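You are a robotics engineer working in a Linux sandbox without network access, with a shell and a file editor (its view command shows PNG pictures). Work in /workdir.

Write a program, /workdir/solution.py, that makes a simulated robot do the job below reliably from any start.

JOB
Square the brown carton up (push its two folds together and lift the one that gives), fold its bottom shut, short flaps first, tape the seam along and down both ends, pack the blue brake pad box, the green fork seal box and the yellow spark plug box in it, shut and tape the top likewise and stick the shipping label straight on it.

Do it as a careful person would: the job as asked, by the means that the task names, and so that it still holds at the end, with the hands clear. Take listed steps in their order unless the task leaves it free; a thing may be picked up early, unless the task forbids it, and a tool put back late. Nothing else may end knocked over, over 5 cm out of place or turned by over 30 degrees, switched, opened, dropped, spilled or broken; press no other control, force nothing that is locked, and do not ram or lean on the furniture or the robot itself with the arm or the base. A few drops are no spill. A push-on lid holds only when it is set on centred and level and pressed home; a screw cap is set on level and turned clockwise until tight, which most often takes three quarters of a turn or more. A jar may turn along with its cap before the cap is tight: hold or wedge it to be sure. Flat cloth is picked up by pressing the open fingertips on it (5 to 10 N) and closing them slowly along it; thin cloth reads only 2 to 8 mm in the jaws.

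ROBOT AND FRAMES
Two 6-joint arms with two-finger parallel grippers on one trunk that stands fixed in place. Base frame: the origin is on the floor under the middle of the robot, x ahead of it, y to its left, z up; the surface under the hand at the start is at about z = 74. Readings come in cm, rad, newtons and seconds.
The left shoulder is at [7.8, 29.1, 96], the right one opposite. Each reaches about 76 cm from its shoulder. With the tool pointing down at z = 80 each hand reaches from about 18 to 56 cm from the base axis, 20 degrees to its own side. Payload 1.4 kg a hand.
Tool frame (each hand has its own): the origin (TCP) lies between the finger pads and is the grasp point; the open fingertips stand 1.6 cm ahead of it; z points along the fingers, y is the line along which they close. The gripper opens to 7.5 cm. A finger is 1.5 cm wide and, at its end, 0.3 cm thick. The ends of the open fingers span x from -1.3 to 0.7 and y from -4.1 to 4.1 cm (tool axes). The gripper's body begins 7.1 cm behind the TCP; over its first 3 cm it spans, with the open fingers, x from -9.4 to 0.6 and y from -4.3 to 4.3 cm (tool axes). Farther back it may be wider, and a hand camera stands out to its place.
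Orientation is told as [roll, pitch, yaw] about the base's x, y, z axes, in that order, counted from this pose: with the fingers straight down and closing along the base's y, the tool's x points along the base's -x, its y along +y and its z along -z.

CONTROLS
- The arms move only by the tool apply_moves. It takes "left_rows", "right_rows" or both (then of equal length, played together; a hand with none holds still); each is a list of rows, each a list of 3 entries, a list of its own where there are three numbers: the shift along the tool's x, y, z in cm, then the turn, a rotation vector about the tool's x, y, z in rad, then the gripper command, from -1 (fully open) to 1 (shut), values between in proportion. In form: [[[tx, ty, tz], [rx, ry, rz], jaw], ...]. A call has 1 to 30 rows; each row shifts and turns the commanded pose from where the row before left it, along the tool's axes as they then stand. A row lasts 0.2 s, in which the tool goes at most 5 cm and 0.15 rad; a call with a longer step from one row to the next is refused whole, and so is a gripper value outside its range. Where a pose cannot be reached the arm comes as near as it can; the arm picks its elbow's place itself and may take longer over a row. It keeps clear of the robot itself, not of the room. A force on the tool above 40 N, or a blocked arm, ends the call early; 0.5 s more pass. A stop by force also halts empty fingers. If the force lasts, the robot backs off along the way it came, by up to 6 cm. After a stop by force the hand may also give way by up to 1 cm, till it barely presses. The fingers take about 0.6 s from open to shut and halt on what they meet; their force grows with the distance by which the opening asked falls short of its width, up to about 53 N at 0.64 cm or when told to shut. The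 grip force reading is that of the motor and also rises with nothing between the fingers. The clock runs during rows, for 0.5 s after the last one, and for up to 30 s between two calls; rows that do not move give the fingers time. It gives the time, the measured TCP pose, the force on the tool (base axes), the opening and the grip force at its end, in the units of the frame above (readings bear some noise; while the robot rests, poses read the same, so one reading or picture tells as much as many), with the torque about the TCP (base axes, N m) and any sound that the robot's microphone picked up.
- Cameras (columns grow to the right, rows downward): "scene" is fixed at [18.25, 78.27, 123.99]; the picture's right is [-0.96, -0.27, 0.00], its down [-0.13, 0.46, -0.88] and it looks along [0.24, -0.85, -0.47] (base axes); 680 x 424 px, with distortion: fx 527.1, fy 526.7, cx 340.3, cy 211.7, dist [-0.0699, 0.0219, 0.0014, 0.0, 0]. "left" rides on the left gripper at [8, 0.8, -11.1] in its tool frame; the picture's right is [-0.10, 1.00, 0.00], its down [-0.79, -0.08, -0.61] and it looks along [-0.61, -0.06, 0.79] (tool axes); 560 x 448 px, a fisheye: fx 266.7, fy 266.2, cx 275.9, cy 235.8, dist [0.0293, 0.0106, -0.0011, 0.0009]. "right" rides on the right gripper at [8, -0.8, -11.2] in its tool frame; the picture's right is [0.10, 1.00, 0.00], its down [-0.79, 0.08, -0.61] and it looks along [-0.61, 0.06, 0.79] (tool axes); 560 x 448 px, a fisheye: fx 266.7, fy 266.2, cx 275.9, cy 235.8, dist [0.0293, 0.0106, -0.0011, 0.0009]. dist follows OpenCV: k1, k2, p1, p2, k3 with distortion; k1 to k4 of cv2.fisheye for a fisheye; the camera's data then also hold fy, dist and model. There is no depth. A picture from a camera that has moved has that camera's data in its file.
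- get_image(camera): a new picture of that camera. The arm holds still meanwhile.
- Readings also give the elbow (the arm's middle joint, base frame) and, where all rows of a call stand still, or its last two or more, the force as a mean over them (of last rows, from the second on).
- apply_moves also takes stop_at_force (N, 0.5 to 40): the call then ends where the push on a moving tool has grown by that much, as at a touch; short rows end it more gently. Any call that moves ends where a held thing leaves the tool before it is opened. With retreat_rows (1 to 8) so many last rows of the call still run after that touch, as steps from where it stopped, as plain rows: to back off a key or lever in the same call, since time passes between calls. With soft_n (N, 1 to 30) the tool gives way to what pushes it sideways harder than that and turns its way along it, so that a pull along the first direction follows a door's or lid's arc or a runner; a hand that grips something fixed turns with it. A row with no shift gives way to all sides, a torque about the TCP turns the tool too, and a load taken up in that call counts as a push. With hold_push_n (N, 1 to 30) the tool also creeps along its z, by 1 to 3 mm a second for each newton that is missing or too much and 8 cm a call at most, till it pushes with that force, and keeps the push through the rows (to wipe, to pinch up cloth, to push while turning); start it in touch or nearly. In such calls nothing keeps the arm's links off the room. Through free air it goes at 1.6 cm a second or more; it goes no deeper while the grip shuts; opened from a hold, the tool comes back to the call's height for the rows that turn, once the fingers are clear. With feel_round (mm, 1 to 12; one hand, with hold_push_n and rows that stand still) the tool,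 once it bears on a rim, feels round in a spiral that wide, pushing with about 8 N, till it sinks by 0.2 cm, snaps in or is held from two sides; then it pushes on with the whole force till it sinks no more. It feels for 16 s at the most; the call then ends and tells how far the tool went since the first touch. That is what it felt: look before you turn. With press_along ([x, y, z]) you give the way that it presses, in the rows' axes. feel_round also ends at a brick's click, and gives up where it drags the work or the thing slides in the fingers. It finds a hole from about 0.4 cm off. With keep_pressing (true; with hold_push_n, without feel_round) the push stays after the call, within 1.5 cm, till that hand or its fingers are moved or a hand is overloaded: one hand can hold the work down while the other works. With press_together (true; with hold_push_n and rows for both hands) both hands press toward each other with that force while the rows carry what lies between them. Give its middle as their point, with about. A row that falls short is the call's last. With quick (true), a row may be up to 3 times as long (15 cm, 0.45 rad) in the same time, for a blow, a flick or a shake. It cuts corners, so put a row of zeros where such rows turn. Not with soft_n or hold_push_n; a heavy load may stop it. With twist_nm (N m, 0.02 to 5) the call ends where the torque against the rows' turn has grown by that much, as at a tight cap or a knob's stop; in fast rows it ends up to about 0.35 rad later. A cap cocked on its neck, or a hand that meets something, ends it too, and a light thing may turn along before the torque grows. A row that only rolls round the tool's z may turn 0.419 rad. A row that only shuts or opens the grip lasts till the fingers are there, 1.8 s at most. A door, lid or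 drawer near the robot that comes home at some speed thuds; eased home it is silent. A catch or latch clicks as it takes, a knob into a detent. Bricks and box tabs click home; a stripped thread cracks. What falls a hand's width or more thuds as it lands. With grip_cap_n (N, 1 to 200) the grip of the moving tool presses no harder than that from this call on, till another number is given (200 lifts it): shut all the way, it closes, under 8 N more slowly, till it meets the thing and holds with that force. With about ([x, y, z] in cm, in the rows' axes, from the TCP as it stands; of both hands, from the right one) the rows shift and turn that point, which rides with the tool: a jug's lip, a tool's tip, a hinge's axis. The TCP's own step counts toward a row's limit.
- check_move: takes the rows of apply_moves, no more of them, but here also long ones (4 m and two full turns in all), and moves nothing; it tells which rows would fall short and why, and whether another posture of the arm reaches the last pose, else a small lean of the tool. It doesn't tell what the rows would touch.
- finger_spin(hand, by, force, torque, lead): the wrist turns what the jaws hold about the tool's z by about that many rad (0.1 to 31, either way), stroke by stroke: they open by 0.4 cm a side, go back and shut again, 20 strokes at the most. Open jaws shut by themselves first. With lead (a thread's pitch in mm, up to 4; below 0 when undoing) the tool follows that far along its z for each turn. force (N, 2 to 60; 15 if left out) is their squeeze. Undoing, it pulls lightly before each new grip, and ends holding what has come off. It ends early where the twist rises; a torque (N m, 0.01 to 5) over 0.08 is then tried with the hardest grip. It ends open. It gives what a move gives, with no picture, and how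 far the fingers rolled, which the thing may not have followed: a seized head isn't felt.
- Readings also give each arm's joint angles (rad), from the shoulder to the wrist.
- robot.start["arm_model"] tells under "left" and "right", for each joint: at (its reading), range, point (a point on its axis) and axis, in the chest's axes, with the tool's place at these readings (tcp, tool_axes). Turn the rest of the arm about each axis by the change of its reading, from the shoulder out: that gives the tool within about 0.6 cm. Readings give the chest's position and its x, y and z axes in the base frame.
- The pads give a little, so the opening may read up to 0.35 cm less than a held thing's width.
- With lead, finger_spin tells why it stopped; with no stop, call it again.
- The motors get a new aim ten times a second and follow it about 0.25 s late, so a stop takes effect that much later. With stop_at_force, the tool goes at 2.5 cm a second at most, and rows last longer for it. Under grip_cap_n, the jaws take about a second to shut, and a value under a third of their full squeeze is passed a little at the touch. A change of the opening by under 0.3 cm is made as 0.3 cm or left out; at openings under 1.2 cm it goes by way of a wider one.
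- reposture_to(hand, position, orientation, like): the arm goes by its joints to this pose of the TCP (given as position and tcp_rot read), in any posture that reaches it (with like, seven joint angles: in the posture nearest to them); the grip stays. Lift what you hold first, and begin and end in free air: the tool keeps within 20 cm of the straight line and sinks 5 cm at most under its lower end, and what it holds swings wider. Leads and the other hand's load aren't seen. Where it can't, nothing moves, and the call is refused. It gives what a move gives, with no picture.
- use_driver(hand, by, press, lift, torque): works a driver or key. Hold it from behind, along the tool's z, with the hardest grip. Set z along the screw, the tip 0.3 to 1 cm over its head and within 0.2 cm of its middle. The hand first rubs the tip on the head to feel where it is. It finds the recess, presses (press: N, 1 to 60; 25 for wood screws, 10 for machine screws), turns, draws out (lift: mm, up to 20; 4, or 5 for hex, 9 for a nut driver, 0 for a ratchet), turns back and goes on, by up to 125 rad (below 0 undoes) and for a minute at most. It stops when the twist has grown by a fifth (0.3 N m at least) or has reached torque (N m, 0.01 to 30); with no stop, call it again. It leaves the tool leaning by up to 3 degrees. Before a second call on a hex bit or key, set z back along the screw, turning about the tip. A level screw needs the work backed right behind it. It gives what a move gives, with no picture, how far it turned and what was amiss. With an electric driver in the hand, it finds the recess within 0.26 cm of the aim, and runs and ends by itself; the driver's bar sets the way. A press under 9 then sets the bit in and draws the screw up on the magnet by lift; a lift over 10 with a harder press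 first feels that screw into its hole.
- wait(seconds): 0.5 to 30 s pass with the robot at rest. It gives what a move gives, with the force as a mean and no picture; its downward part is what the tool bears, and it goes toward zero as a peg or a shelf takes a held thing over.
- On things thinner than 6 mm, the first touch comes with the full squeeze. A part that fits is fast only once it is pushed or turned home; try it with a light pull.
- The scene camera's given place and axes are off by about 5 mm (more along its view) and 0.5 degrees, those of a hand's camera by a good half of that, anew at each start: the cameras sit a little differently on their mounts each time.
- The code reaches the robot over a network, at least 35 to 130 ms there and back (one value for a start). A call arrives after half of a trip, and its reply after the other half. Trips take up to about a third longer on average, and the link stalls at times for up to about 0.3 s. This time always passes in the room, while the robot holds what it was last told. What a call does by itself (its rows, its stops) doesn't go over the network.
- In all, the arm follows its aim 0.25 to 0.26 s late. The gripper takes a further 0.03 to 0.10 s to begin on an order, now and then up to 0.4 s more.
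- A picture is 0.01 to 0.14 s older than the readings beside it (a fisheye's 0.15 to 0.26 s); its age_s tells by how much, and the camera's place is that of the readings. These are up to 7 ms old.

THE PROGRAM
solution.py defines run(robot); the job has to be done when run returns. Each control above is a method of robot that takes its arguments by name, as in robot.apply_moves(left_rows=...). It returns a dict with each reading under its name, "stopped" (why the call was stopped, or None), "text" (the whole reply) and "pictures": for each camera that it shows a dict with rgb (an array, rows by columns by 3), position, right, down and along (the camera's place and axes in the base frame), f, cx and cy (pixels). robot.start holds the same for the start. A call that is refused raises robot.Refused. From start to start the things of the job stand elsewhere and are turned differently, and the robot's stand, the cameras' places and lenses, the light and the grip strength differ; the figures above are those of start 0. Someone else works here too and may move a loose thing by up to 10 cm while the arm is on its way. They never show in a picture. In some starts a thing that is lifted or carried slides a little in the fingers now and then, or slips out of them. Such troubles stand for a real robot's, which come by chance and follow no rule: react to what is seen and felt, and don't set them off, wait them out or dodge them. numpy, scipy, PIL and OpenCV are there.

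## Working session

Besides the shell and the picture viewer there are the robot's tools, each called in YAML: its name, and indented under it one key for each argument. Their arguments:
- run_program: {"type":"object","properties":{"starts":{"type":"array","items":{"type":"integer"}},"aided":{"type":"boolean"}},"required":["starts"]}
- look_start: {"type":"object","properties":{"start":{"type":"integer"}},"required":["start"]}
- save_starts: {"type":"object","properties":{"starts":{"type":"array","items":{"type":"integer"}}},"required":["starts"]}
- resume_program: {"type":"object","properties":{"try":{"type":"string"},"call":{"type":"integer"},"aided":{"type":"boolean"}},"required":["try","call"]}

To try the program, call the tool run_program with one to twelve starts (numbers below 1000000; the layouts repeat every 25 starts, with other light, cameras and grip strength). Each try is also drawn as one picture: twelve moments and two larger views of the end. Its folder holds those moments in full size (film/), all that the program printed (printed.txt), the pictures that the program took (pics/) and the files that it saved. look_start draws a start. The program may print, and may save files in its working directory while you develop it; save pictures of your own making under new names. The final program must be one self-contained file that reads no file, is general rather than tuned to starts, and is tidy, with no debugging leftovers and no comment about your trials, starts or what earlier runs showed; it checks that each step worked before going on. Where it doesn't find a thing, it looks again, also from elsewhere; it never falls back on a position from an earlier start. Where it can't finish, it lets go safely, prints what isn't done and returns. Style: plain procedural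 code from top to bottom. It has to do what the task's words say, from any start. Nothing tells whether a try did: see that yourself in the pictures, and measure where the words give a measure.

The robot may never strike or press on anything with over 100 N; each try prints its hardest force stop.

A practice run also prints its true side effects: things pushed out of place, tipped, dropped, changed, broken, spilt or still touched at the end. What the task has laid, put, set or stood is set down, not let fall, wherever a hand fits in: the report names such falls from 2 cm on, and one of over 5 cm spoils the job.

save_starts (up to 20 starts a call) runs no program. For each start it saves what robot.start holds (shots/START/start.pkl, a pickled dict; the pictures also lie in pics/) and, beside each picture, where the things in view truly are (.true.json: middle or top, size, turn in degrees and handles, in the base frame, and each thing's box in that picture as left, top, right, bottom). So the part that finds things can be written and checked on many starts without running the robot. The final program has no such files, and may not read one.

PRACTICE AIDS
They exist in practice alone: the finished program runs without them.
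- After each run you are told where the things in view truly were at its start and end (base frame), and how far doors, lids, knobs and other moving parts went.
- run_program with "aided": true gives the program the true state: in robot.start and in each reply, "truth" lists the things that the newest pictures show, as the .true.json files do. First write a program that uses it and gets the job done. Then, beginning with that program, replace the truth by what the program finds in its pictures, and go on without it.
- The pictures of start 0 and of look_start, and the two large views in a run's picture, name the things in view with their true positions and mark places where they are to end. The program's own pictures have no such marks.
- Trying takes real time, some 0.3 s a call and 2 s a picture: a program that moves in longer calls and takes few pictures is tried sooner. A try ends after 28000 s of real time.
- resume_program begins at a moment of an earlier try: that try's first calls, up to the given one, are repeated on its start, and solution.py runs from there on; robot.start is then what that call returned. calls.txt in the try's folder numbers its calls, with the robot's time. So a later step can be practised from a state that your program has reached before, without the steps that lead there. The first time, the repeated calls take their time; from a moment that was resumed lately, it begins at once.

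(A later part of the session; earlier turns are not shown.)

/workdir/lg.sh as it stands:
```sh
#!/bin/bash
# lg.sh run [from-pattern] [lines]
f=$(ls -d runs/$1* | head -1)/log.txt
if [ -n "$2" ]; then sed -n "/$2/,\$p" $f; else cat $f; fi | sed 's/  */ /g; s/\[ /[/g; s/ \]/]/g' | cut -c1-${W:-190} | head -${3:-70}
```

```bash
cd /workdir && for s in 204 205 213 210; do echo "--- $s"; W=215 ./lg.sh 098_start$s "== square_up" 60 | sed '/checkpoint square/q' | grep -v "^decide\|^carton" ; done | cut -c1-200 | head -90
```

```text
--- 204
== square_up
in #111 [53.2, -21.3, 74.2] -91.0 0 lw=2 L[49.5 -9.7 73.9] e[-0.5 0.1 -0.4] F[-4 9 5] g0.0 d2.6/3 R[50. -47.2 74.7] e[-0.3 0.9 -0.2] F[4 -7 2] g1.2 d2.4/4
F #112 [53.3, -21.2, 74.2] -91.0 0 lw=2 L[49.5 -9.6 73.9] e[-0.4 0.2 -0.5] F[-1 15 6] g0.0 d7.0/12 R[50.1 -47.3 74.8] e[-0.2 0.9 -0.3] F[2 -14 -2] g1.2 d8.4/17
a8 #113 [53.2, -21.6, 74.2] -90.0 0 lw=7 L[49.5 -10. 73.8] e[-0.4 -0.2 -0.5] F[1 17 5] g0.0 d10.5/19 R[50. -46.3 77.] e[-0.3 1.7 0.5] F[3 -21 -1] g1.4 d10.8/24
a18 #114 [53.1, -21.6, 74.2] -90.0 0 lw=13 L[49.5 -10. 73.9] e[-0.4 -0.2 -0.5] F[-1 19 6] g0.0 d9.1/17 R[49.8 -46. 78.4] e[-0.5 1.4 -0.6] F[1 -17 0] g1.4 d9.7/20
a32 #115 [53.2, -21.6, 74.2] -90.0 0 lw=29 L[49.5 -10.1 73.9] e[-0.4 -0.3 -0.5] F[0 11 6] g0.0 d5.7/10 R[49.8 -44.5 82.4] e[-0.5 1.4 0.1] F[2 -13 3] g1.3 d6.4/13
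a48 #116 [53.2, -21.7, 74.2] -90.0 0 lw=46 L[49.5 -10.1 73.9] e[-0.5 -0.3 -0.4] F[2 7 7] g0.0 d3.6/5 R[49.8 -42. 85.7] e[-0.5 1.3 0.1] F[4 -8 2] g1.3 d3.6/6
a62 #117 [53.3, -21.7, 74.3] -90.0 0 lw=59 L[49.5 -10.1 74.] e[-0.5 -0.3 -0.4] F[-1 6 6] g0.0 d2.9/2 R[50. -39.4 87.6] e[-0.3 0.9 -0.] F[3 -7 3] g1.3 d2.2/4
nest #118 [54.2, -21.4, 74.3] -85.0 0 lt=1 lw=56 L[49.5 -10.1 74.] e[-0.5 -0.3 -0.4] F[-1 6 6] g0.0 d2.9/2 R[52.7 -39.3 87.9] e[0.7 -2.8 0.6] F[0 -10 6] g2.8 d3.4/8
TROUBLE the fingers do not get astride the carton's fold
== square_up
in #143 [53.7, -21.8, 74.2] -88.0 0 lt=1 lw=17 L[49. -10.6 73.9] e[-0.7 0.7 -0.4] F[-5 9 6] g0.0 d2.7/2 R[52.5 -47.4 78.3] e[-0. 1.6 -0.1] F[4 -5 -1] g1.2 d2.3/3
a18 #144 [53.7, -21.9, 74.2] -88.0 0 lt=1 lw=27 L[49.1 -10.5 73.8] e[-0.6 0.7 -0.5] F[-7 24 7] g0.0 d10.1/19 R[52.6 -46.6 80.8] e[0.1 2.2 1.6] F[2 -16 5] g1.2 d8.8/21
a32 #145 [53.7, -22.0, 74.2] -88.0 0 lt=1 lw=41 L[49. -10.5 73.9] e[-0.7 0.7 -0.5] F[-4 18 8] g0.0 d6.6/12 R[52.3 -44.6 83.8] e[-0.2 2.6 1.3] F[3 -11 5] g1.2 d5.5/12
a48 #146 [53.6, -22.1, 74.2] -88.0 0 lt=1 lw=54 L[49. -10.6 73.9] e[-0.6 0.6 -0.4] F[-1 10 8] g0.0 d4.1/6 R[51.8 -42.1 86.2] e[-0.5 2.4 0.6] F[3 -6 4] g1.2 d2.8/6
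a62 #147 [53.5, -22.1, 74.2] -89.0 0 lt=1 lw=63 L[49. -10.6 73.9] e[-0.7 0.6 -0.4] F[-1 6 7] g0.0 d3.0/3 R[51.6 -40.1 87.5] e[-0.4 1.5 -0.2] F[3 -7 3] g1.2 d1.8/3
nest #148 [54.0, -22.0, 74.3] -86.0 0 lt=1 lw=72 L[49. -10.6 73.9] e[-0.7 0.6 -0.4] F[-2 7 8] g0.0 d3.0/3 R[53.3 -38.3 87.6] e[-0.1 -0.5 0.2] F[2 -5 3] g2.8 d1.3/2
up #149 [54.0, -22.0, 74.4] -86.0 1 lt=1 lw=73 L[49. -10.5 74.3] e[-0.6 1. -1.9] F[-1 3 -3] g0.0 d5.6/7 R[53.8 -38.3 87.7] e[0.4 -1.4 -0.1] F[2 -6 4] g2.8 d1.8/3
slid #150 [54.6, -31.2, 75.0] -85.0 4 lt=1 lw=76 L[49.7 -19.8 75.4] e[-0.6 0.7 -0.9] F[-4 9 1] g0.0 d4.2/8 R[54.6 -47.6 87.7] e[0.6 -1.7 -0.2] F[-3 1 4] g3.1 d3.0/5
a78 #151 [54.7, -31.3, 75.1] -86.0 5 lt=1 lw=93 R[53.7 -43.8 88.3] e[-0.2 0.7 -0.1] F[4 -5 7] g3.2 d2.8/5
a95 #154 [54.7, -31.2, 74.2] -86.0 0 fb=1 lt=1 lw=103 R[53.3 -39.9 88.2] e[-0.3 0.6 -0.7] F[4 -2 6] g3.2 d2.8/6
a118 #155 [54.7, -31.2, 74.2] -86.0 0 fb=1 lt=1 lw=123 R[53. -35.4 86.5] e[-0.3 -0.3 -1.] F[4 0 4] g3.1 d2.3/6
a122 #156 [54.7, -31.2, 74.2] -86.0 0 fb=1 lt=1 lw=127 R[52.9 -34.6 86.1] e[-0.3 -0.4 -0.9] F[3 0 3] g3.1 d1.7/5
a126 #157 [54.7, -31.2, 74.2] -86.0 0 fb=1 lt=1 lw=130 R[52.8 -33.9 85.5] e[-0.3 -0.5 -0.9] F[3 -1 3] g3.1 d1.8/5
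a130 #158 [54.5, -31.6, 74.2] -86.0 0 fb=1 lt=1 lw=135 R[52.6 -33.4 84.8] e[-0.4 -0.8 -1.1] F[3 -1 2] g3.1 d1.5/4
held #159 [54.5, -31.7, 74.2] -86.0 0 fb=1 lt=1 lw=135 L[27.3 36.3 98.8] e[-0.3 0.1 0.3] F[2 0 1] g0.0 d0.6/1 R[52.6 -33.5 84.8] e[-0.4 -0.9 -1.] F[2 0 3] g3.1 d1.5/4
free #161 [54.5, -32.4, 74.2] -85.0 0 fb=1 lw=92 L[27.2 36.3 98.8] e[-0.3 0.1 0.3] F[1 0 1] g0.0 d0.5/1 R[54. -44.9 92.2] e[0.1 -0.1 -0.2] F[-4 4 0] g3.1 d0.4/1
checkpoint square call 167
--- 205
== square_up
in #118 [43.1, -21.3, 74.2] -91.0 0 lw=2 L[41.4 -10.7 74.1] e[0. 0.1 -0.1] F[-3 9 3] g0.0 d2.7/4 R[41.3 -48.5 74.5] e[-0.1 0.8 -0.1] F[3 -8 1] g1.2 d2.2/4
F #119 [43.2, -21.9, 74.2] -90.0 0 lw=2 L[41.5 -11.1 74.] e[0.1 -0.3 -0.2] F[-4 18 4] g0.0 d8.2/16 R[41.3 -47.7 75.3] e[-0.2 1.4 0.5] F[1 -15 -1] g1.4 d7.2/16
a8 #120 [43.1, -21.9, 74.2] -91.0 0 lw=7 L[41.5 -11. 74.] e[0.1 -0.2 -0.2] F[-1 21 6] g0.0 d12.7/25 R[41.2 -47.7 76.5] e[-0.3 1.3 0.3] F[1 -18 0] g1.4 d10.6/25
a18 #121 [43.1, -21.9, 74.2] -91.0 0 lw=16 L[41.4 -11. 74.] e[0.1 -0.2 -0.2] F[2 17 5] g0.0 d11.0/22 R[41. -47.3 78.7] e[-0.4 1.2 -0.] F[2 -18 0] g1.4 d8.9/20
a32 #122 [43.1, -22.0, 74.2] -91.0 0 lw=30 L[41.4 -11.1 74.1] e[0.1 -0.3 -0.1] F[1 12 5] g0.0 d7.1/14 R[41. -45.8 82.3] e[-0.4 1.1 0.2] F[2 -12 2] g1.3 d5.9/13
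a48 #123 [43.1, -22.1, 74.2] -91.0 0 lw=48 L[41.4 -11.2 74.1] e[0.1 -0.4 -0.1] F[1 7 5] g0.0 d4.1/7 R[41. -43. 85.7] e[-0.4 1.2 0.5] F[3 -9 3] g1.3 d3.4/7
a62 #124 [43.1, -22.2, 74.3] -91.0 0 lw=61 L[41.4 -11.2 74.1] e[0.1 -0.4 -0.1] F[0 6 5] g0.0 d2.4/3 R[41. -40.4 87.7] e[-0.4 0.9 0.4] F[3 -6 4] g1.3 d1.9/3
nest #125 [44.3, -21.9, 74.2] -84.0 0 lw=60 L[41.4 -11.2 74.1] e[0.1 -0.4 -0.1] F[-1 6 5] g0.0 d2.5/3 R[44.3 -40.1 88.4] e[1. -2.6 1.1] F[0 -10 9] g2.8 d3.5/8
TROUBLE the fingers do not get astride the carton's fold
== square_up
in #150 [43.7, -23.2, 74.2] -87.0 0 lw=19 L[40.8 -12.7 74.2] e[-0.4 0.9 -0.1] F[-4 11 7] g0.0 d2.6/3 R[43.7 -49.5 79.] e[-0.3 1.7 0.3] F[4 -6 0] g1.2 d1.9/3
a18 #151 [43.7, -23.2, 74.2] -87.0 0 lw=24 L[40.8 -12.6 74.] e[-0.4 1.1 -0.3] F[-5 26 9] g0.0 d10.9/21 R[43.8 -49.3 79.9] e[-0.2 1.9 1.1] F[2 -16 5] g1.3 d7.8/19
a32 #152 [43.6, -23.3, 74.2] -87.0 0 lw=45 L[40.8 -12.7 74.1] e[-0.4 1. -0.2] F[-4 19 10] g0.0 d7.0/13 R[43.4 -46.3 84.2] e[-0.4 3.3 2.] F[2 -11 7] g1.4 d4.1/9
a48 #153 [43.4, -23.4, 74.2] -88.0 0 lw=59 L[40.8 -12.7 74.2] e[-0.4 0.9 -0.2] F[-4 14 9] g0.0 d4.2/7 R[42.7 -43.5 86.6] e[-0.9 3.4 1.2] F[3 -8 4] g1.4 d1.4/2
a62 #154 [43.5, -23.4, 74.2] -88.0 0 lw=66 L[40.8 -12.8 74.2] e[-0.4 0.8 -0.1] F[-4 12 8] g0.0 d2.7/3 R[43. -41.9 87.5] e[-0.4 2. 0.1] F[3 -5 2] g1.4 d1.2/1
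nest #155 [44.2, -23.3, 74.3] -84.0 0 lw=74 L[40.8 -12.8 74.2] e[-0.4 0.8 -0.1] F[-3 12 9] g0.0 d2.7/3 R[44.6 -40.2 87.6] e[-0.3 -0.1 0.3] F[1 -6 4] g3.1 d0.7/1
up #156 [44.2, -23.3, 74.4] -83.0 1 lw=77 L[40.5 -12.8 74.4] e[-0.7 1. -1.7] F[-1 2 -3] g0.0 d5.3/7 R[45. -39.9 87.9] e[0.1 -0.6 0.] F[2 -5 3] g3.1 d1.0/3
slid #157 [45.2, -30.2, 75.1] -83.0 5 lw=81 L[41.4 -19.7 75.7] e[-0.2 0.1 -0.4] F[-5 9 1] g0.0 d3.3/6 R[46. -46.4 87.9] e[0.7 -1.2 0.1] F[-1 2 5] g3.1 d2.7/5
a78 #158 [45.2, -30.3, 75.1] -83.0 5 lw=96 R[45.3 -43. 88.3] e[0.1 0.9 -0.1] F[4 -4 6] g3.1 d2.3/5
a95 #161 [45.0, -30.2, 74.2] -82.0 1 fb=1 lw=106 R[44.6 -39.4 88.1] e[-0.3 0.4 -0.8] F[3 -2 4] g3.1 d2.1/5
a118 #162 [45.0, -30.2, 74.2] -82.0 0 fb=1 lw=125 R[44.1 -35.1 86.3] e[-0.5 -0.6 -1.1] F[4 0 3] g3.1 d1.4/4
a122 #163 [45.0, -30.2, 74.2] -82.0 0 fb=1 lw=128 R[44.1 -34.4 85.9] e[-0.4 -0.8 -1.] F[4 0 2] g3.1 d1.0/3
a126 #164 [45.0, -30.2, 74.2] -82.0 0 fb=1 lw=132 R[44. -33.7 85.4] e[-0.4 -0.9 -1.] F[3 -1 1] g3.1 d1.0/3
a130 #165 [45.0, -30.2, 74.2] -82.0 0 fb=1 lw=135 R[43.9 -33. 84.8] e[-0.5 -1. -1.] F[3 0 2] g3.1 d1.0/3
held #166 [45.0, -30.2, 74.2] -82.0 0 fb=1 lw=135 L[27.7 36.2 98.6] e[0.1 0. 0.1] F[2 -2 2] g0.0 d0.8/1 R[43.9 -33. 84.8] e[-0.5 -1.1 -1.] F[3 -1 2] g3.1 d0.9/3
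free #168 [45.0, -30.3, 74.2] -82.0 0 fb=1 lw=92 L[27.6 36.2 98.6] e[0.1 0. 0.1] F[1 -1 0] g0.0 d0.8/1 R[45.1 -44.1 92.] e[-0.1 -0. -0.3] F[-2 3 0] g3.1 d0.5/1
checkpoint square call 174
--- 213
== square_up
in #117 [48.2, -15.6, 74.2] -91.0 0 lw=2 L[44.8 -4.5 74.4] e[-0.3 0.6 -0.] F[-4 10 8] g0.0 d2.8/3 R[44.9 -42.3 74.5] e[-0.4 1.2 -0.1] F[2 -5 0] g1.3 d2.0/3
F #118 [48.2, -15.6, 74.2] -91.0 0 lw=2 L[44.9 -4.5 74.3] e[-0.2 0.7 -0.1] F[-4 19 8] g0.0 d7.3/14 R[44.7 -42.3 74.5] e[-0.6 1.2 -0.3] F[2 -15 -2] g1.2 d7.7/16
a8 #119 [48.1, -16.2, 74.2] -91.0 0 lw=9 L[44.9 -4.9 74.3] e[-0.2 0.2 -0.1] F[-3 22 7] g0.0 d10.7/21 R[44.4 -41.4 76.8] e[-1. 2. 0.6] F[1 -18 0] g1.4 d9.8/22
a18 #120 [48.0, -16.2, 74.2] -91.0 0 lw=17 L[44.8 -4.9 74.3] e[-0.3 0.2 -0.1] F[-3 20 8] g0.0 d9.3/18 R[44.1 -40.9 78.9] e[-1.2 1.9 0.1] F[2 -16 1] g1.4 d8.4/17
a32 #121 [48.0, -16.2, 74.2] -92.0 0 lw=32 L[44.8 -5. 74.4] e[-0.3 0.1 -0.] F[-2 15 7] g0.0 d6.0/11 R[44.1 -39.4 82.5] e[-1.2 1.9 0.4] F[1 -11 3] g1.3 d5.3/11
a48 #122 [48.0, -16.3, 74.3] -91.0 0 lw=47 L[44.8 -5. 74.4] e[-0.3 0.1 -0.] F[-3 10 8] g0.0 d3.7/6 R[44.2 -36.8 85.7] e[-1.1 1.7 0.4] F[2 -8 3] g1.3 d3.1/5
a62 #123 [48.0, -16.4, 74.3] -91.0 1 lw=60 L[44.8 -5.1 74.4] e[-0.4 0.1 0.] F[-2 8 8] g0.0 d2.7/3 R[44.4 -34.3 87.6] e[-0.9 1.2 0.3] F[3 -6 3] g1.3 d1.7/2
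nest #124 [49.4, -16.1, 74.3] -84.0 1 lw=59 L[44.8 -5.1 74.4] e[-0.3 0.1 0.] F[-2 8 7] g0.0 d2.7/3 R[48. -34. 88.2] e[0.9 -2.3 0.9] F[0 -8 7] g2.8 d3.3/7
TROUBLE the fingers do not get astride the carton's fold
== square_up
in #148 [48.9, -16.0, 74.2] -87.0 0 lw=19 L[44.2 -5.1 74.3] e[-0.6 0.8 -0.1] F[-4 11 8] g0.0 d2.7/3 R[47.8 -42. 78.8] e[-0.2 1.5 0.2] F[5 -6 -1] g1.2 d2.3/3
a18 #149 [48.9, -16.0, 74.2] -87.0 0 lw=26 L[44.3 -5. 74.2] e[-0.5 1. -0.2] F[-6 24 8] g0.0 d10.0/19 R[47.2 -41.4 80.] e[-0.8 2.1 1.2] F[3 -16 6] g1.1 d8.1/18
a32 #150 [48.8, -16.1, 74.2] -87.0 0 lw=45 L[44.3 -5.1 74.2] e[-0.5 0.9 -0.1] F[-3 18 9] g0.0 d6.6/12 R[46.9 -38.7 84.1] e[-1. 3.3 2.] F[4 -12 6] g1.2 d4.2/8
a48 #151 [48.7, -16.2, 74.2] -88.0 0 lw=58 L[44.2 -5.1 74.3] e[-0.6 0.8 -0.1] F[-4 14 12] g0.0 d4.1/7 R[46.4 -36.1 86.4] e[-1.2 3.2 1.1] F[4 -8 4] g1.2 d1.8/2
a62 #152 [48.8, -16.2, 74.2] -87.0 0 lw=66 L[44.2 -5.2 74.3] e[-0.6 0.8 -0.] F[-3 12 11] g0.0 d2.8/3 R[46.6 -34.4 87.5] e[-0.8 1.9 0.1] F[4 -5 2] g1.2 d1.3/1
nest #153 [49.6, -16.0, 74.3] -83.0 0 lw=75 L[44.2 -5.2 74.3] e[-0.6 0.8 -0.] F[-3 11 11] g0.0 d2.8/3 R[48.5 -32.2 87.7] e[-0.3 0.1 0.4] F[1 -4 2] g3.1 d0.7/1
up #154 [49.6, -16.1, 74.4] -82.0 1 lw=77 L[44. -5.1 74.7] e[-0.8 1. -1.4] F[0 4 -4] g0.0 d4.9/7 R[48.8 -32.2 87.8] e[0. -0.8 0.] F[2 -5 4] g3.1 d1.3/3
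slid #155 [50.0, -17.6, 74.9] -81.0 4 lw=81 L[44.2 -6.7 75.5] e[-0.7 0.4 -0.6] F[-5 7 0] g0.0 d3.5/6 R[49.3 -33.2 87.9] e[0.4 -0.7 0.1] F[-2 0 4] g3.1 d2.3/4
a78 #156 [50.1, -17.8, 75.0] -81.0 4 fb=1 lw=94 R[48.6 -30.6 88.3] e[-0.2 0.5 -0.1] F[3 -4 6] g3.1 d2.6/5
a95 #159 [49.9, -17.7, 74.3] -81.0 1 fb=2 lw=105 R[47.8 -26.7 88.1] e[-0.7 0.4 -0.7] F[4 -2 5] g3.1 d2.5/6
a118 #160 [49.9, -17.7, 74.2] -81.0 0 fb=1 lw=125 R[47.3 -22.3 86.3] e[-0.7 -0.5 -1.1] F[3 0 3] g3.1 d2.2/5
a122 #161 [49.9, -17.8, 74.2] -81.0 0 fb=1 lw=128 R[47.2 -21.5 85.9] e[-0.7 -0.6 -1.] F[4 1 3] g3.1 d1.7/4
a126 #162 [49.9, -17.8, 74.2] -81.0 0 fb=1 lw=132 R[47.1 -20.8 85.3] e[-0.7 -0.8 -1.] F[4 1 2] g3.1 d1.7/4
a130 #163 [49.9, -17.8, 74.2] -81.0 0 fb=1 lw=135 R[47. -20.2 84.8] e[-0.8 -0.9 -1.] F[0 0 4] g3.1 d2.2/5
held #164 [49.9, -17.8, 74.2] -81.0 0 fb=1 lw=135 L[27.3 36.3 98.8] e[-0.3 0.1 0.3] F[2 -1 2] g0.0 d0.5/1 R[47. -20.2 84.8] e[-0.8 -0.9 -1.] F[2 0 6] g3.1 d2.2/5
free #166 [50.0, -17.9, 74.2] -81.0 0 fb=1 lw=92 L[27.2 36.3 98.8] e[-0.3 0.1 0.3] F[1 -1 0] g0.0 d0.5/1 R[48.8 -31.4 92.1] e[0. -0.1 -0.2] F[-1 1 -1] g3.1 d1.1/2
checkpoint square call 172
--- 210
== square_up
 !! 114 ['4.3/5', '2.2/2'] stopped in row 4 (left hand): the force on the tool passed its limit at 40 N (the readings are from after the stop); the commanded pose is now the measured one
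```

```bash
cd /workdir && W=200 ./lg.sh 098_start213 "checkpoint square" 34; echo; W=200 ./lg.sh 098_start210 "checkpoint square" 42 | grep -v "^decide"
```

```text
checkpoint square call 172
== tip_over -1
carton [-0.07 -0.08 -0.25 92.66] [0.99 0.68 0.93] [0.99 0.98 0.99] err [-0.92 0.39 -0.03] spread 0.07 sq 92.2
decide clamp the carton [63.44 -6.62 0.98 26.67] 1.0
decide clamp the carton [64.41 4.78 -10.27 24.68] 0.99
carton [-0.09 -0.16 -0.03 92.27] [0.95 0.73 0.84] [0.99 0.97 0.99] err [-1.01 0.23 -0.03] spread 0.06 sq 92.2
clamp #191 [49.9, -17.7, 74.2] -82.0 0 fb=1 lw=90 L[44.7 -2.9 81.2] e[0.1 0.1 0.2] F[-3 10 2] g7.4 d5.0/10 R[48.9 -32.7 80.9] e[-0.2 -0.1 -0.1] F[3 -10 -2] g7.4 d4.4/10
force 7.999999999999999
half #192 [37.2, -18.2, 89.2] -85.0 97 fb=1 lw=85 L[43.9 -3.1 91.1] e[0.5 -0.1 0.3] F[-4 10 -1] g7.4 d4.6/10 R[46.5 -32.8 90.6] e[0.2 0.1 0.3] F[-3 -7 -1] g7.4 d4.1/10
turned #193 [37.0, -17.8, 93.3] -87.0 128 fb=1 bt=2 lw=84 L[44. -3.4 90.] e[0.7 -0.3 0.6] F[-5 10 -1] g7.4 d3.2/7 R[45. -32.8 90.] e[0.5 0.2 0.5] F[-3 -7 0] g7.4 d3.8/8
down #194 [36.8, -17.5, 92.5] -87.0 125 fb=1 bt=9 lw=83 L[43.7 -3.3 89.6] e[0.5 -0.2 1.2] F[2 8 4] g7.4 d3.3/6 R[44.8 -32.7 89.3] e[0.3 0.3 0.8] F[2 -9 5] g7.4 d3.8/8
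free #196 [46.3, -17.3, 89.4] -80.0 180 fb=1 lb=1 bt=1 lw=82 L[42.9 -0.2 88.4] e[-0.2 -0.1 -0.] F[5 -2 0] g7.5 d1.2/2 R[44.6 -36.1 88.5] e[-0. -0. -0.] F[-4 3 0] g7.5 d0.7/1
carton [-3.42 0.37 8.63 99.09] [0.24 0.16 0.23] [0.69 0.74 0.74] err [-2.26 1.92 4.8] spread 5.37 sq 82.5
carton [-2.89 -1.54 9.07 85.48] [0.36 0.22 0.14] [0.7 0.74 0.74] err [-1.53 -0.82 4.8] spread 5.37 sq 82.5
carton [-3.88 0.94 2.48 99.31] [0.15 0.13 0.13] [0.67 0.77 0.78] err [-2.6 2.11 4.8] spread 5.37 sq 82.5
TROUBLE the carton was not found
== tip_over -1
carton [1.58 0.14 8.39 97.63] [1. 0.63 0.78] [0.98 0.97 0.99] err [-0.87 0.42 -0.02] spread 0.05 sq 82.5
decide clamp the carton [62.8 -10.06 7.07 28.18] 1.0
decide clamp the carton [63.94 5.33 -3.51 25.31] 0.98
carton [-0.07 -0.14 -0.12 97.42] [0.95 0.63 0.91] [0.99 0.97 0.99] err [-0.94 0.28 -0.01] spread 0.03 sq 82.5
clamp #244 [46.4, -17.5, 89.5] -81.0 180 lb=1 bt=1 lw=84 L[41.1 -3.6 81.1] e[0.1 0. 0.2] F[-3 10 2] g7.4 d4.9/9 R[46.1 -33.5 80.8] e[-0.1 -0.3 -0.3] F[3 -10 -3] g7.4 d4.7/10
force 8.000000000000004
half #245 [52.3, -17.8, 93.6] -87.0 123 bb=1 fb=1 lb=1 bt=1 lw=89 L[42.4 -3.4 91.4] e[1. -0. 0.7] F[-4 11 0] g7.4 d4.3/9 R[44.7 -33. 90.4] e[-0.1 0.1 0.1] F[-2 -7 -2] g7.4 d4.1/10
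turned #246 [52.1, -17.8, 86.3] -90.0 77 bb=1 fb=4 lb=1 bt=1 lw=89 L[44. -3.3 89.7] e[0.9 -0.2 0.4] F[-4 10 -2] g7.4 d3.2/7 R[44.6 -32.7 90.] e[-0.1 0.3 0.5] F[-4 -6 1] g7.4 d3.6/7
down #247 [51.7, -17.7, 86.4] -88.0 85 bb=1 lb=1 bt=1 lw=91 L[42.5 -3.2 88.8] e[-0.6 -0.1 0.5] F[1 8 5] g7.4 d3.0/6 R[43.9 -32.6 89.1] e[-0.7 0.4 0.6] F[0 -9 4] g7.4 d3.5/7
free #249 [52.3, -17.7, 86.6] -88.0 90 lb=1 bt=1 lw=91 L[42.7 -0.4 88.4] e[-0.3 -0.4 0.1] F[6 -3 0] g7.5 d1.2/2 R[44.7 -36.1 88.5] e[-0. -0.1 0.] F[-4 2 0] g7.5 d0.6/1
carton [-0.31 0.29 1.42 87.53] [0.97 0.9 0.74] [0.98 0.99 0.98] err [-0.89 0.21 0.] spread 0.15 sq 90.9
checkpoint stand call 256
== fold_right_flap 152
carton [-0.03 -0.04 -0.11 92.3 0.09 1.15] [0.97 0.85 0.78] [0.98 0.98 0.98] err [-0.92 0.18 0.] spread 0.14 sq 90.9
decide pinch a flap [49.85 -6.8] 1.0
decide pinch a flap [28.99 3.11] 1.0
carton [0.07 -0.01 -0.69 90.64] [0.94 0.84 0.83] [0.98 0.98 0.97] err [-0.84 0.17 0.] spread 0.05 sq 90.9

checkpoint square call 165
== tip_over -1
carton [-0.07 -0.08 -0.14 91.42] [1. 0.67 0.76] [0.98 0.99 0.98] err [-1.03 -0.1 -0.03] spread 0.10 sq 90.2
carton [-0.11 -0.11 -0.24 91.51] [0.98 0.6 0.82] [1. 0.98 0.99] err [-1.13 -0.21 -0.03] spread 0.10 sq 90.2
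clamp #186 [48.7, -25.9, 74.4] -86.0 1 fb=1 lw=87 L[44.4 -11.8 81.4] e[-0. -0.3 0.4] F[-3 11 2] g7.4 d5.0/10 R[46.4 -41.5 81.1] e[-0.2 -0. -0.] F[2 -10 -2] g7.4 d4.5/11
force 7.999999999999998
half #187 [41.1, -23.9, 84.4] -85.0 48 fb=1 lw=81 L[43.2 -9.6 90.1] e[-0.1 -0.2 -0.2] F[-4 11 -1] g7.4 d5.0/11 R[45.1 -38.9 91.6] e[0.1 0.5 1.1] F[-3 -6 0] g7.4 d4.1/10
turned #188 [37.9, -21.6, 87.3] -85.0 85 fb=1 lw=82 L[43.7 -7.4 89.1] e[0.3 -0.3 -0.2] F[-6 9 -1] g7.4 d3.5/9 R[45.2 -36.6 90.3] e[0.5 0.4 0.8] F[-3 -6 -1] g7.5 d3.9/8
down #189 [37.1, -21.6, 87.1] -85.0 90 fb=1 lw=83 L[43.2 -7.5 88.4] e[-0.2 -0.4 0.1] F[2 6 3] g7.4 d3.1/7 R[44.8 -36.7 89.1] e[0. 0.3 0.6] F[0 -8 1] g7.4 d4.0/8
free #191 [37.0, -21.9, 86.6] -85.0 90 fb=1 lw=83 L[43. -4. 88.] e[-0.3 0.1 -0.3] F[6 -3 1] g7.5 d1.5/3 R[45. -40.3 89.1] e[0.1 -0.3 0.6] F[-4 2 0] g7.5 d1.1/1
carton [-0.24 -0.25 4.06 81.16] [0.97 0.88 0.82] [0.95 0.97 0.99] err [-0.94 -0.17 0.] spread 0.11 sq 82.8
checkpoint stand call 197
== fold_right_flap 152
carton [-0.05 -0.05 -0.04 99.59 -0.86 0.42] [0.97 0.84 0.79] [0.95 0.98 0.98] err [-0.99 -0.22 0.] spread 0.18 sq 82.8
carton [0.12 0.21 -0.33 98.38] [0.99 0.48 0.81] [0.94 0.97 0.97] err [-0.87 -0.02 0.] spread 0.10 sq 82.8
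pinch #226 [37.5, -21.8, 86.7] -85.0 90 fb=-1 ft=1 lw=83 L[35.7 -16.2 96.6] e[0.2 0.1 -0.2] F[-2 4 1] g0.3 d0.6/0 R[48.8 -33.3 95.9] e[-0.1 0.1 -0.1] F[1 -1 -1] g0.3 d0.7/1
over #227 [41.3, -28.8, 88.1] -54.0 89 fb=-1 ft=1 lw=89 L[36.5 -24.3 97.9] e[0. -0.3 0.4] F[-2 2 0] g0.3 d1.2/1 R[55.9 -31.4 97.6] e[0.3 -0.5 0.9] F[2 0 1] g0.3 d1.3/2
set #230 [41.2, -28.5, 87.6] -55.0 90 fb=-1 ft=1 lw=90 L[36.6 -23.9 97.5] e[0.1 0. -0.1] F[-1 1 -2] g0.3 d2.0/2 R[55.7 -31. 96.9] e[0.1 -0.1 0.1] F[0 -2 -2] g0.3 d1.1/2
down #231 [41.1, -28.3, 86.7] -55.0 90 fb=-1 ft=1 lw=90 L[36.6 -23.8 96.7] e[0.1 0.1 -0.2] F[1 -5 2] g0.3 d1.6/2 R[55.7 -30.9 95.9] e[0.1 -0.1 -0.1] F[5 -2 1] g0.3 d1.1/2
free #233 [41.1, -28.3, 86.6] -55.0 90 fb=-1 ft=1 lw=90 L[36.8 -24.1 101.] e[0.3 -0.1 0.1] F[-4 6 -2] g3.0 d0.7/2 R[55.9 -30.5 101.] e[0.3 0.3 1.] F[-5 1 -3] g3.0 d1.7/3
carton [0.47 0.07 -0.05 90.15 -1.36 0.11] [0.93 0.56 0.89] [0.96 0.98 1.] err [-0.93 -0.06 0.] spread 0.03 sq 90.0
carton [-0.03 -0.04 0.31 90.53] [0.92 0.57 0.98] [0.95 1. 0.99] err [-0.96 -0.09 0.] spread 0.04 sq 90.0
pinch #254 [41.3, -28.1, 86.6] -55.0 90 fb=-1 lw=89 L[36.9 -23.8 97.2] e[0.1 0. 0.3] F[1 0 7] g0.3 d4.7/7 R[27.6 -44.3 99.2] e[0.1 0. 0.6] F[-2 1 -2] g7.5 d0.5/1
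aside #255 [40.3, -28.7, 86.6] -56.0 85 fb=-5 lw=89 L[35.2 -25. 97.] e[-0.9 -0.6 0.3] F[-2 4 2] g0.3 d3.5/6 R[27.6 -44.3 99.2] e[0.1 0. 0.6] F[-1 2 -1] g7.5 d0.5/1
plan fold a short flap 0.93 -15:[36, 19, 4] 40:[22, 12, 4] 65:[21, 12, 4] 90:[19, 13, 4] 123:[16, 11, 4] 152:[16, 9, 4]
a0 #259 [40.5, -28.8, 86.6] -56.0 84 fb=-5 rb=3 lw=98 L[35.4 -25.1 97.] e[-0.7 -0.7 0.2] F[-5 5 2] g0.3 d2.3/3 R[51.7 -37.8 96.4] e[0.1 0.5 0.] F[4 -4 1] g7.2 d1.5/2
a12 #260 [40.5, -28.8, 86.6] -56.0 84 fb=-5 rb=6 lw=108 L[35.4 -25.1 97.] e[-0.7 -0.7 0.2] F[-3 6 3] g0.3 d2.3/3 R[50.7 -37. 96.4] e[-0.1 0.3 0.1] F[5 -3 2] g7.2 d1.4/2
a30 #261 [40.7, -28.7, 86.6] -55.0 84 fb=-5 rb=10 lw=112 L[35.4 -25.1 97.] e[-0.6 -0.7 0.2] F[-1 0 5] g0.3 d2.5/3 R[50.3 -36.4 96.4] e[0.6 -0.4 0.7] F[5 -4 4] g7.2 d2.2/4
a60 #262 [40.7, -28.7, 86.6] -55.0 84 fb=-5 rb=13 ft=-1 lw=122 L[35.3 -25.1 97.] e[-0.7 -0.7 0.2] F[-2 2 2] g0.3 d2.9/4 R[50.2 -34.9 94.8] e[1.2 -0.9 1.3] F[3 -2 7] g7.2 d4.3/8
a90 #263 [40.4, -28.7, 86.6] -56.0 84 fb=-6 rb=13 ft=1 lw=125 L[35.1 -25.2 96.9] e[-1. -0.8 0.2] F[-3 3 3] g0.3 d3.5/6 R[50.7 -34.7 93.] e[1.7 -0.9 2.5] F[1 -3 11] g7.2 d5.1/8
k106 #264 [40.1, -28.9, 86.5] -56.0 82 fb=-4 rb=8 ft=2 lw=135 L[34.8 -25.3 96.9] e[-1.3 -0.9 0.1] F[-3 3 3] g0.3 d3.6/5 R[50.5 -34.5 89.8] e[1.6 -0.9 0.7] F[2 -2 3] g6.9 d3.2/6
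k123 #265 [40.0, -28.9, 86.5] -56.0 82 fb=-3 rb=7 ft=2 lw=135 L[34.6 -25.3 96.9] e[-1.4 -0.9 0.1] F[-4 2 4] g0.3 d3.6/6 R[50.6 -34.6 88.4] e[1.6 -0.8 0.8] F[3 -1 4] g6.5 d3.4/6
k135 #266 [39.9, -29.0, 86.5] -57.0 80 fb=-2 rb=3 ft=2 lw=129 L[34.6 -25.3 96.8] e[-1.4 -0.9 0.1] F[-4 3 2] g0.3 d3.6/5 R[50.2 -34.7 87.9] e[1.1 -0.5 0.1] F[-3 0 0] g4.1 d1.5/3
k152 #267 [39.9, -29.0, 86.5] -58.0 80 fb=-1 rb=2 ft=2 lw=116 L[34.6 -25.3 96.8] e[-1.4 -0.9 0.1] F[-4 4 3] g0.3 d3.6/5 R[50.6 -35.1 88.1] e[1. -0.5 0.1] F[-3 3 -1] g2.1 d1.6/3
free #271 [40.1, -28.9, 86.4] -58.0 79 fb=-1 rb=5 lw=124 L[34.6 -25.3 96.7] e[-1.4 -0.9 -0.] F[-4 2 4] g0.3 d3.5/5 R[50. -34.3 95.2] e[1. -0.5 0.6] F[-4 2 -1] g7.2 d1.5/4
let go #275 [37.0, -24.9, 86.6] -62.0 85 fb=1 rb=2 ft=1 lw=97 L[36.4 -24.3 101.2] e[-0.5 -0.5 0.3] F[-4 5 -2] g3.0 d1.0/2 R[49.4 -33.9 95.3] e[0.4 -0.1 0.8] F[-1 1 1] g7.2 d1.3/2
== push_left_flap
```

```bash
cd /workdir && cat src/z_dev.py | head -100; cat cv.py mk.sh
```

```text
# ---- development helpers
import pickle, base64
np.set_printoptions(precision=2, suppress=True, linewidth=190)


def log(*a):
    with open('log.txt', 'a') as f:
        print(*a, file=f)


class Counter:
    def __init__(s, robot, n=0):
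        s.r, s.n, s.start, s.Refused = robot, n, robot.start, robot.Refused
    def __getattr__(s, k):
        f = getattr(s.r, k)
        def g(*a, **kw):
            s.n += 1
            return f(*a, **kw)
        return g


def trail(h):
    return '%.1f/%.0f' % (norm(S.cmd[h][0] - reading(h)[0]), norm(turn_of(S.cmd[h][1].T @ reading(h)[1])))


def log_reply():
    t = [l for l in S.last['text'].split('\n') if not re.match(r'(left_|right_|time|chest|truth|left joints allow|right joints allow)', l) and l.strip()]
    t = [l for l in t if not l.startswith('stops so far')]
    if t or S.last['stopped']:
        log('   !!', getattr(S.robot, 'n', ''), [trail(h) for h in HANDS], ' | '.join(t)[:220])


def truth(reply=None):
    return {t["name"].replace('brown carton ', ''): t for t in (reply or S.last).get("truth", [])}


def th(tag, hands=HANDS, point=TIP):
    T = truth()
    c = T.get('brown carton') or dict(centre=0, yaw=0, tilt=0)
    ab = lambda k: ''.join(w[0] for w in k.split())[:2]
    log(f'{tag:7s}#{getattr(S.robot, "n", "")}', c['centre'], c['yaw'], c['tilt'], ' '.join(f"{ab(k)}={t['now']:.0f}" for k, t in sorted(T.items(), key=lambda k: k[0].split()[::-1]) if 'now' in t and abs(t['now']) > 0.6 and k not in ('back wall',) and not (k == 'right wall' and 'left wall' in T)),
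        *[f"{h[0].upper()}{where(h, point).round(1)} e{(where(h, point) - S.aim[h][0] - S.aim[h][1] @ point).round(1)} F{np.round(S.last[h + '_contact_force']).astype(int)} g{opening(h):.1f} d{trail(h)}" for h in hands])
    return (T.get('left wall') or T.get('right wall') or {}).get('now')


def checkpoint(name, **extra):
    st = {k: v for k, v in vars(S).items() if not k.startswith('__') and k not in ('robot', 'last')}
    pickle.dump((S.robot.n, st, extra), open(f'ck_{name}.pkl', 'wb'))
    log('checkpoint', name, 'call', S.robot.n)


def restore(robot):
    n, st, extra = pickle.loads(base64.b64decode(CHECKPOINT))
    for k, v in st.items():
        setattr(S, k, v)
    S.robot, S.last = Counter(robot, n), robot.start
    return extra


def shot(name, tag):
    cam = look(name)
    pickle.dump({k: v for k, v in cam.items() if k not in ('tint',)} | {'free': cam['free'].astype(np.uint8), 'hand': {h: pose(h) for h in HANDS}, 'white': S.white.get(name), 'truth': truth()}, open(f'p_{tag}.pkl', 'wb'))
    cv2.imwrite(f'p_{tag}.png', cam['rgb'][:, :, ::-1])
    return cam


def keep(cam, tag):
    pickle.dump({k: v for k, v in cam.items() if k not in ('tint',)} | {'free': cam['free'].astype(np.uint8), 'hand': {h: pose(h) for h in HANDS}, 'white': S.white.get(cam['name']), 'truth': truth(), 'cal': dict(S.cal)}, open(f'p_{tag}.pkl', 'wb'))
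    cv2.imwrite(f'p_{tag}.png', cam['rgb'][:, :, ::-1])


def dev_carton(place, shape):
    T = truth(); B = panels(place, *shape)
    walls = np.array([t['centre'] for k, t in T.items() if re.fullmatch(r'\w+ wall|brown carton', k)])
    if not len(walls): return ()
    mine = np.array([b[0] for b in B[::3]]); d = cdist(walls, mine)
    return 'err', (mine[d.argmin(1)] - walls).mean(0), 'spread %.2f' % np.std(mine[d.argmin(1)] - walls, axis=0).max(), 'sq', (T.get('left wall') or T.get('right wall') or {}).get('now')


_look = look
def look(name):
    cam = _look(name)
    meta = {k: v for k, v in cam.items() if k not in ('tint', 'rgb', 'free')} | dict(
        free=np.packbits(cam['free'] > 0.5), png=cv2.imencode('.png', cam['rgb'], [cv2.IMWRITE_PNG_COMPRESSION, 1])[1], white=S.white.get(name), truth=truth(), hand={h: pose(h) for h in HANDS}, n=getattr(S.robot, 'n', 0),
        state={k: getattr(S, k) for k in ('cal', 'room', 'spot', 'place', 'shape', 'thing', 'grip')}, gaps={h: opening(h) for h in HANDS})
    with open('cams.pkl', 'ab') as f:
        pickle.dump(meta, f)
    return cam


def lab(tag, hands=HANDS):
    log(f'{tag:7s}#{S.robot.n}', *[f"{h[0].upper()}{where(h).round(1)} e{miss(h).round(1)} F{np.round(S.last[h + '_contact_force']).astype(int)} g{opening(h):.1f}" for h in hands],
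        *[f"{t['centre']} yaw {t['yaw']} tilt {t['tilt']} {t['foot_top_z']}" for k, t in truth().items() if k == 'shipping label'], truth().get('brown carton', {}).get('centre'))
exec(open('/workdir/L.py').read())
import sys
C=cams_of(sys.argv[1]); print([(k,c['name']) for k,c in C.items()])
ims=[cv2.resize(full(C[int(k)])['rgb'][:,:,::-1],(560,448)) for k in sys.argv[2:]]
while len(ims)%3: ims.append(0*ims[0])
if ims: cv2.imwrite('/workdir/v/a.png',np.vstack([np.hstack(ims[i:i+3]) for i in range(0,len(ims),3)]))
#!/bin/bash
# mk.sh [-c checkpoint.pkl] files...
ck=""; if [ "$1" = "-c" ]; then ck=$2; shift 2; fi
cat src/[a-y]_*.py src/z_dev.py > solution.py
if [ -n "$ck" ]; then echo "CHECKPOINT = '$(base64 -w0 $ck)'" >> solution.py; python3 -c "import pickle;print('resume at call',pickle.load(open('$ck','rb'))[0])"; fi
cat "$@" >> solution.py; python3 -m py_compile solution.py
```

```bash
cd /workdir && W=200 ./lg.sh 098_start213 "checkpoint stand" 16 | tail -11; echo; W=190 ./lg.sh 098_start205 "checkpoint stand" 200 | grep -v "^decide\|^plan\|^carton" | grep -B7 "TROUBLE" | cut -c1-175; sed -n '/^def panels/,/^def resting/p' src/c_see.py; grep -n "LONG\b.*=" src/*.py | head -3
```

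```text
carton [0.07 -0.01 -0.69 90.64] [0.94 0.84 0.83] [0.98 0.98 0.97] err [-0.84 0.17 0.] spread 0.05 sq 90.9
pinch #283 [52.3, -17.7, 86.7] -88.0 90 bb=1 lb=1 rt=1 lw=90 L[35.8 -12.5 96.9] e[-0.1 0.1 0.1] F[1 -1 0] g0.3 d1.6/2 R[48.1 -28.8 95.9] e[-0.1 -0.1 -0.1] F[3 1 1] g0.3 d0.7/1
over #284 [53.1, -18.7, 87.6] -56.0 90 bb=1 lb=1 bt=-1 rt=1 lw=90 L[36.3 -22.9 97.8] e[-0.3 0. 0.2] F[0 1 1] g0.3 d1.2/1 R[55.5 -29.7 96.9] e[-0.1 0.1 0.2] F[0 0 0] g0.3 d0.5/1
set #287 [53.1, -18.9, 87.2] -56.0 89 bb=1 lb=1 lw=89 L[36.6 -23. 97.6] e[-0. -0. 0.] F[4 -6 2] g0.3 d1.3/1 R[55.6 -29.8 96.5] e[-0.1 -0.1 -0.1] F[-5 1 -4] g0.3 d0.6/1
down #288 [53.1, -18.8, 86.6] -56.0 89 bb=1 lb=1 lw=89 L[36.5 -22.9 97.] e[-0.1 0.1 0.2] F[2 -5 2] g0.3 d1.6/3 R[55.6 -29.8 95.9] e[-0.1 -0. -0.1] F[4 1 3] g0.3 d0.7/2
free #290 [53.0, -18.8, 86.6] -56.0 90 bb=1 lb=1 lw=89 L[36.8 -23. 100.9] e[0.2 -0. 0.1] F[-3 6 -3] g3.0 d1.2/2 R[56. -29.9 100.3] e[0.3 -0.3 0.3] F[-6 1 -3] g3.0 d0.9/2
carton [-0.18 -0.01 -0.01 89.73 0.25 3.09] [0.96 0.7 0.91] [0.97 0.98 1.] err [-0.85 0.22 0.] spread 0.12 sq 89.2
decide pinch a flap [51.05 -6.83] 1.0
carton [-0.09 0.22 -0.34 88.75] [0.96 0.56 0.86] [0.97 0.99 1.] err [-0.95 0.44 0.] spread 0.10 sq 89.2
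pinch #311 [53.0, -18.8, 86.6] -56.0 90 bb=1 lb=1 lw=89 L[36.4 -23. 97.3] e[-0. -0.2 0.4] F[-1 2 2] g0.3 d4.2/7 R[27.6 -44.4 98.5] e[0. -0.1 0.] F[-2 2 -1] g7.3 d0.2/1
aside #312 [52.3, -19.5, 87.9] -57.0 95 lb=1 bt=-5 lw=89 L[34.7 -24.1 97.1] e[-0.8 -0.7 0.4] F[-2 4 2] g0.3 d4.2/8 R[27.6 -44.4 98.5] e[0. -0.1 0.] F[-1 2 -1] g7.3 d0.2/1

pinch #251 [39.4, -30.2, 86.6] -55.0 90 fb=-1 bt=1 ft=1 lw=90 L[36.5 -26.4 97.1] e[-0.2 -0.1 0.1] F[3 -5 4] g0.3 d1.7/3 R[27.5 -44.3 98.6] e[-0.1 0. 0.1] F[-1 2 0] g7.5 d0.2/1
aside #252 [38.7, -30.6, 86.6] -56.0 86 fb=-5 bt=1 lw=90 L[35. -27.4 96.9] e[-0.9 -0.5 0.1] F[-1 3 1] g0.3 d3.9/8 R[27.5 -44.3 98.6] e[-0.1 -0. 0.1] F[-1 2 -1] g7.5 d0.2/1
a0 #254 [39.0, -30.6, 86.6] -56.0 85 fb=-6 rb=4 bt=1 ft=-1 lw=104 L[35.3 -27.4 96.9] e[-0.5 -0.5 -0.] F[-4 7 1] g0.3 d2.7/4 R[51.1 -39.2 96.] e[-0.4 0.8 -0.4] F[5 -4 0] g7.2 d
a12 #255 [39.0, -30.6, 86.6] -56.0 85 fb=-6 rb=8 bt=1 ft=-1 lw=108 L[35.3 -27.4 96.9] e[-0.5 -0.6 0.] F[-4 7 1] g0.3 d2.7/4 R[50.6 -38.9 96.1] e[-0.2 0.2 -0.2] F[6 -4 1] g7.2 
a30 #256 [39.0, -30.6, 86.6] -55.0 86 fb=-6 rb=12 bt=1 lw=108 L[35.4 -27.3 96.9] e[-0.5 -0.5 0.] F[-3 5 3] g0.3 d2.8/4 R[50.3 -38.4 96.1] e[0.6 -0.7 0.4] F[5 -6 4] g7.2 d2.5/5
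a60 #257 [39.0, -30.6, 86.6] -55.0 86 fb=-7 rb=27 bt=1 lw=108 L[35.4 -27.4 96.9] e[-0.5 -0.5 0.] F[-1 1 4] g0.3 d3.3/5 R[50.5 -37.2 94.7] e[1.6 -1.4 1.4] F[2 -5 7] g7.2 d4.4/9
a90 #258 [39.0, -30.6, 86.6] -55.0 86 fb=-7 rb=18 bt=2 lt=1 lw=108 L[35.4 -27.4 96.9] e[-0.5 -0.5 0.] F[-1 1 2] g0.3 d3.9/7 R[52.1 -37.4 92.1] e[3.2 -1.9 1.7] F[-1 -4 9] g7.2 
TROUBLE a short flap does not give
--
aside #346 [39.1, -31.3, 86.6] -56.0 85 fb=-4 rb=94 bt=1 lw=91 L[39.8 -8.8 105.1] e[0.4 -0.2 1.2] F[0 0 -1] g7.5 d0.8/4 R[42.6 -38.7 96.1] e[-0.8 -0.6 -0.1] F[2 -1 5] g0.3 d0.
a0 #352 [39.3, -31.2, 86.6] -56.0 85 fb=-5 rb=94 lt=-1 lw=89 L[38.5 -18.8 99.1] e[0.2 -0.4 1.8] F[-2 3 0] g0.0 d2.3/5 R[42.9 -38.5 96.1] e[-0.6 -0.5 -0.1] F[2 -1 5] g0.3 d2.5/
a12 #353 [39.3, -31.2, 86.6] -57.0 85 fb=-5 lb=8 rb=94 lt=-1 lw=87 L[39.3 -19.7 99.3] e[0.2 -0.3 1.6] F[-4 5 -1] g0.0 d1.6/4 R[42.9 -38.5 96.1] e[-0.6 -0.5 -0.1] F[1 -2 2] g0.
a30 #354 [39.5, -31.2, 86.7] -58.0 85 fb=-5 lb=23 rb=94 lt=-1 lw=87 L[40.6 -21.4 99.] e[0.3 -0.4 1.5] F[-5 6 0] g0.0 d2.5/5 R[42.8 -38.6 96.2] e[-0.6 -0.6 -0.] F[3 -1 3] g0.3 
a60 #355 [39.6, -31.2, 86.7] -58.0 85 fb=-5 lb=53 rb=94 lt=-1 lw=87 L[42.3 -23.9 96.9] e[0.4 -0.7 1.5] F[-4 6 1] g0.0 d4.4/7 R[42.8 -38.6 96.2] e[-0.6 -0.5 -0.] F[1 0 3] g0.3 
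a90 #356 [39.3, -31.3, 86.6] -57.0 86 fb=-6 lb=78 rb=94 bt=1 lt=-1 lw=87 L[42.8 -24.9 94.] e[0.4 -1.2 1.9] F[-5 5 2] g0.0 d6.0/10 R[42.8 -38.7 96.1] e[-0.6 -0.6 -0.1] F[1 1 0]
a128 #357 [39.4, -31.3, 86.6] -56.0 86 fb=-7 lb=106 rb=94 bt=1 lt=-1 lw=91 L[41.6 -24.1 90.9] e[0.1 -1.6 2.3] F[-2 5 1] g0.0 d6.7/11 R[42.9 -38.6 96.1] e[-0.6 -0.6 -0.1] F[0 1
TROUBLE a short flap does not give
--
free #480 [38.5, -30.2, 86.6] -52.0 90 fb=46 lb=94 rb=94 lt=-1 lw=92 L[37.3 -11.4 89.6] e[0.7 -0.8 0.8] F[3 -4 1] g7.3 d1.2/3 R[57.5 -40.1 89.7] e[0.1 0.1 0.3] F[-5 3 -1] g7.5
pinch #498 [38.5, -30.1, 86.7] -52.0 90 bb=-2 fb=46 lb=94 rb=94 lt=-1 lw=91 L[45.6 -14.3 97.5] e[-0.1 -0.1 0.1] F[-2 4 4] g0.3 d5.9/11
a15 #499 [38.2, -30.3, 86.6] -52.0 90 bb=11 fb=46 lb=94 rb=94 ft=3 lt=-1 lw=91 L[44.1 -15.4 97.5] e[-0.2 -0.2 0.3] F[2 0 4] g0.3 d5.5/10
a32 #500 [37.9, -30.2, 86.8] -52.0 90 bb=28 fb=46 lb=94 rb=94 ft=3 lt=-1 lw=87 L[43.2 -16.9 96.9] e[0.1 -0.7 0.4] F[1 1 6] g0.3 d5.8/10
a49 #501 [37.9, -30.3, 86.8] -53.0 90 bb=46 fb=46 lb=94 rb=94 ft=3 lt=-1 lw=87 L[42.2 -17.9 95.9] e[0.1 -0.9 0.5] F[0 0 4] g0.3 d5.3/9
a66 #502 [37.1, -32.0, 87.5] -55.0 84 bb=53 fb=46 lb=94 rb=94 ft=2 lt=-1 lw=87 L[40.6 -19.8 96.5] e[-0.7 -2.3 2.6] F[-2 1 8] g0.3 d7.2/15
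free #506 [38.8, -31.7, 86.6] -45.0 90 bb=29 fb=46 lb=94 rb=94 lt=-1 lw=89 L[38.6 -15.3 97.3] e[0.2 -1. 1.2] F[2 -3 0] g2.5 d1.2/2
TROUBLE a long flap has sprung back
def panels(place, square, bottom=(0, 0, 0, 0), top=(0, 0, 0, 0)):
    """Blocks of the front, left, back and right wall, each followed by its bottom and its top flap.
    The carton's x runs from its bottom to its top, its y along the front wall, its z toward the back wall."""
    lean = WIDE * vec(0, -cos(square), sin(square))
    a, b = (LONG * EY - lean) / 2, (-LONG * EY - lean) / 2
    ring, out = [b, a, a + lean, b + lean, b], []
    for i in range(4):
        along = unit(ring[i + 1] - ring[i])
        inward = vec(0, -along[2], along[1])
        middle = (ring[i] + ring[i + 1] - BOARD * inward) / 2
        half, hinge = (WIDE / 2, 4.7) if i % 2 else (LONG / 2, 5.1)
        out.append((middle, np.column_stack([EX, along, inward]), vec(hinge, half, BOARD / 2)))
        for end, angle in ((-1, bottom[i]), (1, top[i])):
            u, n = end * EX * cos(angle) + inward * sin(angle), end * inward * cos(angle) - EX * sin(angle)
            out.append((middle + end * hinge * EX + u * FLAP / 2, np.column_stack([u, along, n]), vec(FLAP / 2, half - 0.3, BOARD / 2)))
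    return [(place[0] + place[1] @ c, place[1] @ A, s) for c, A, s in out]


def resting(place, shape):
src/c_see.py:244:LONG, WIDE, BOARD, FLAP = 22.0, 15.0, 0.35, 7.5
```

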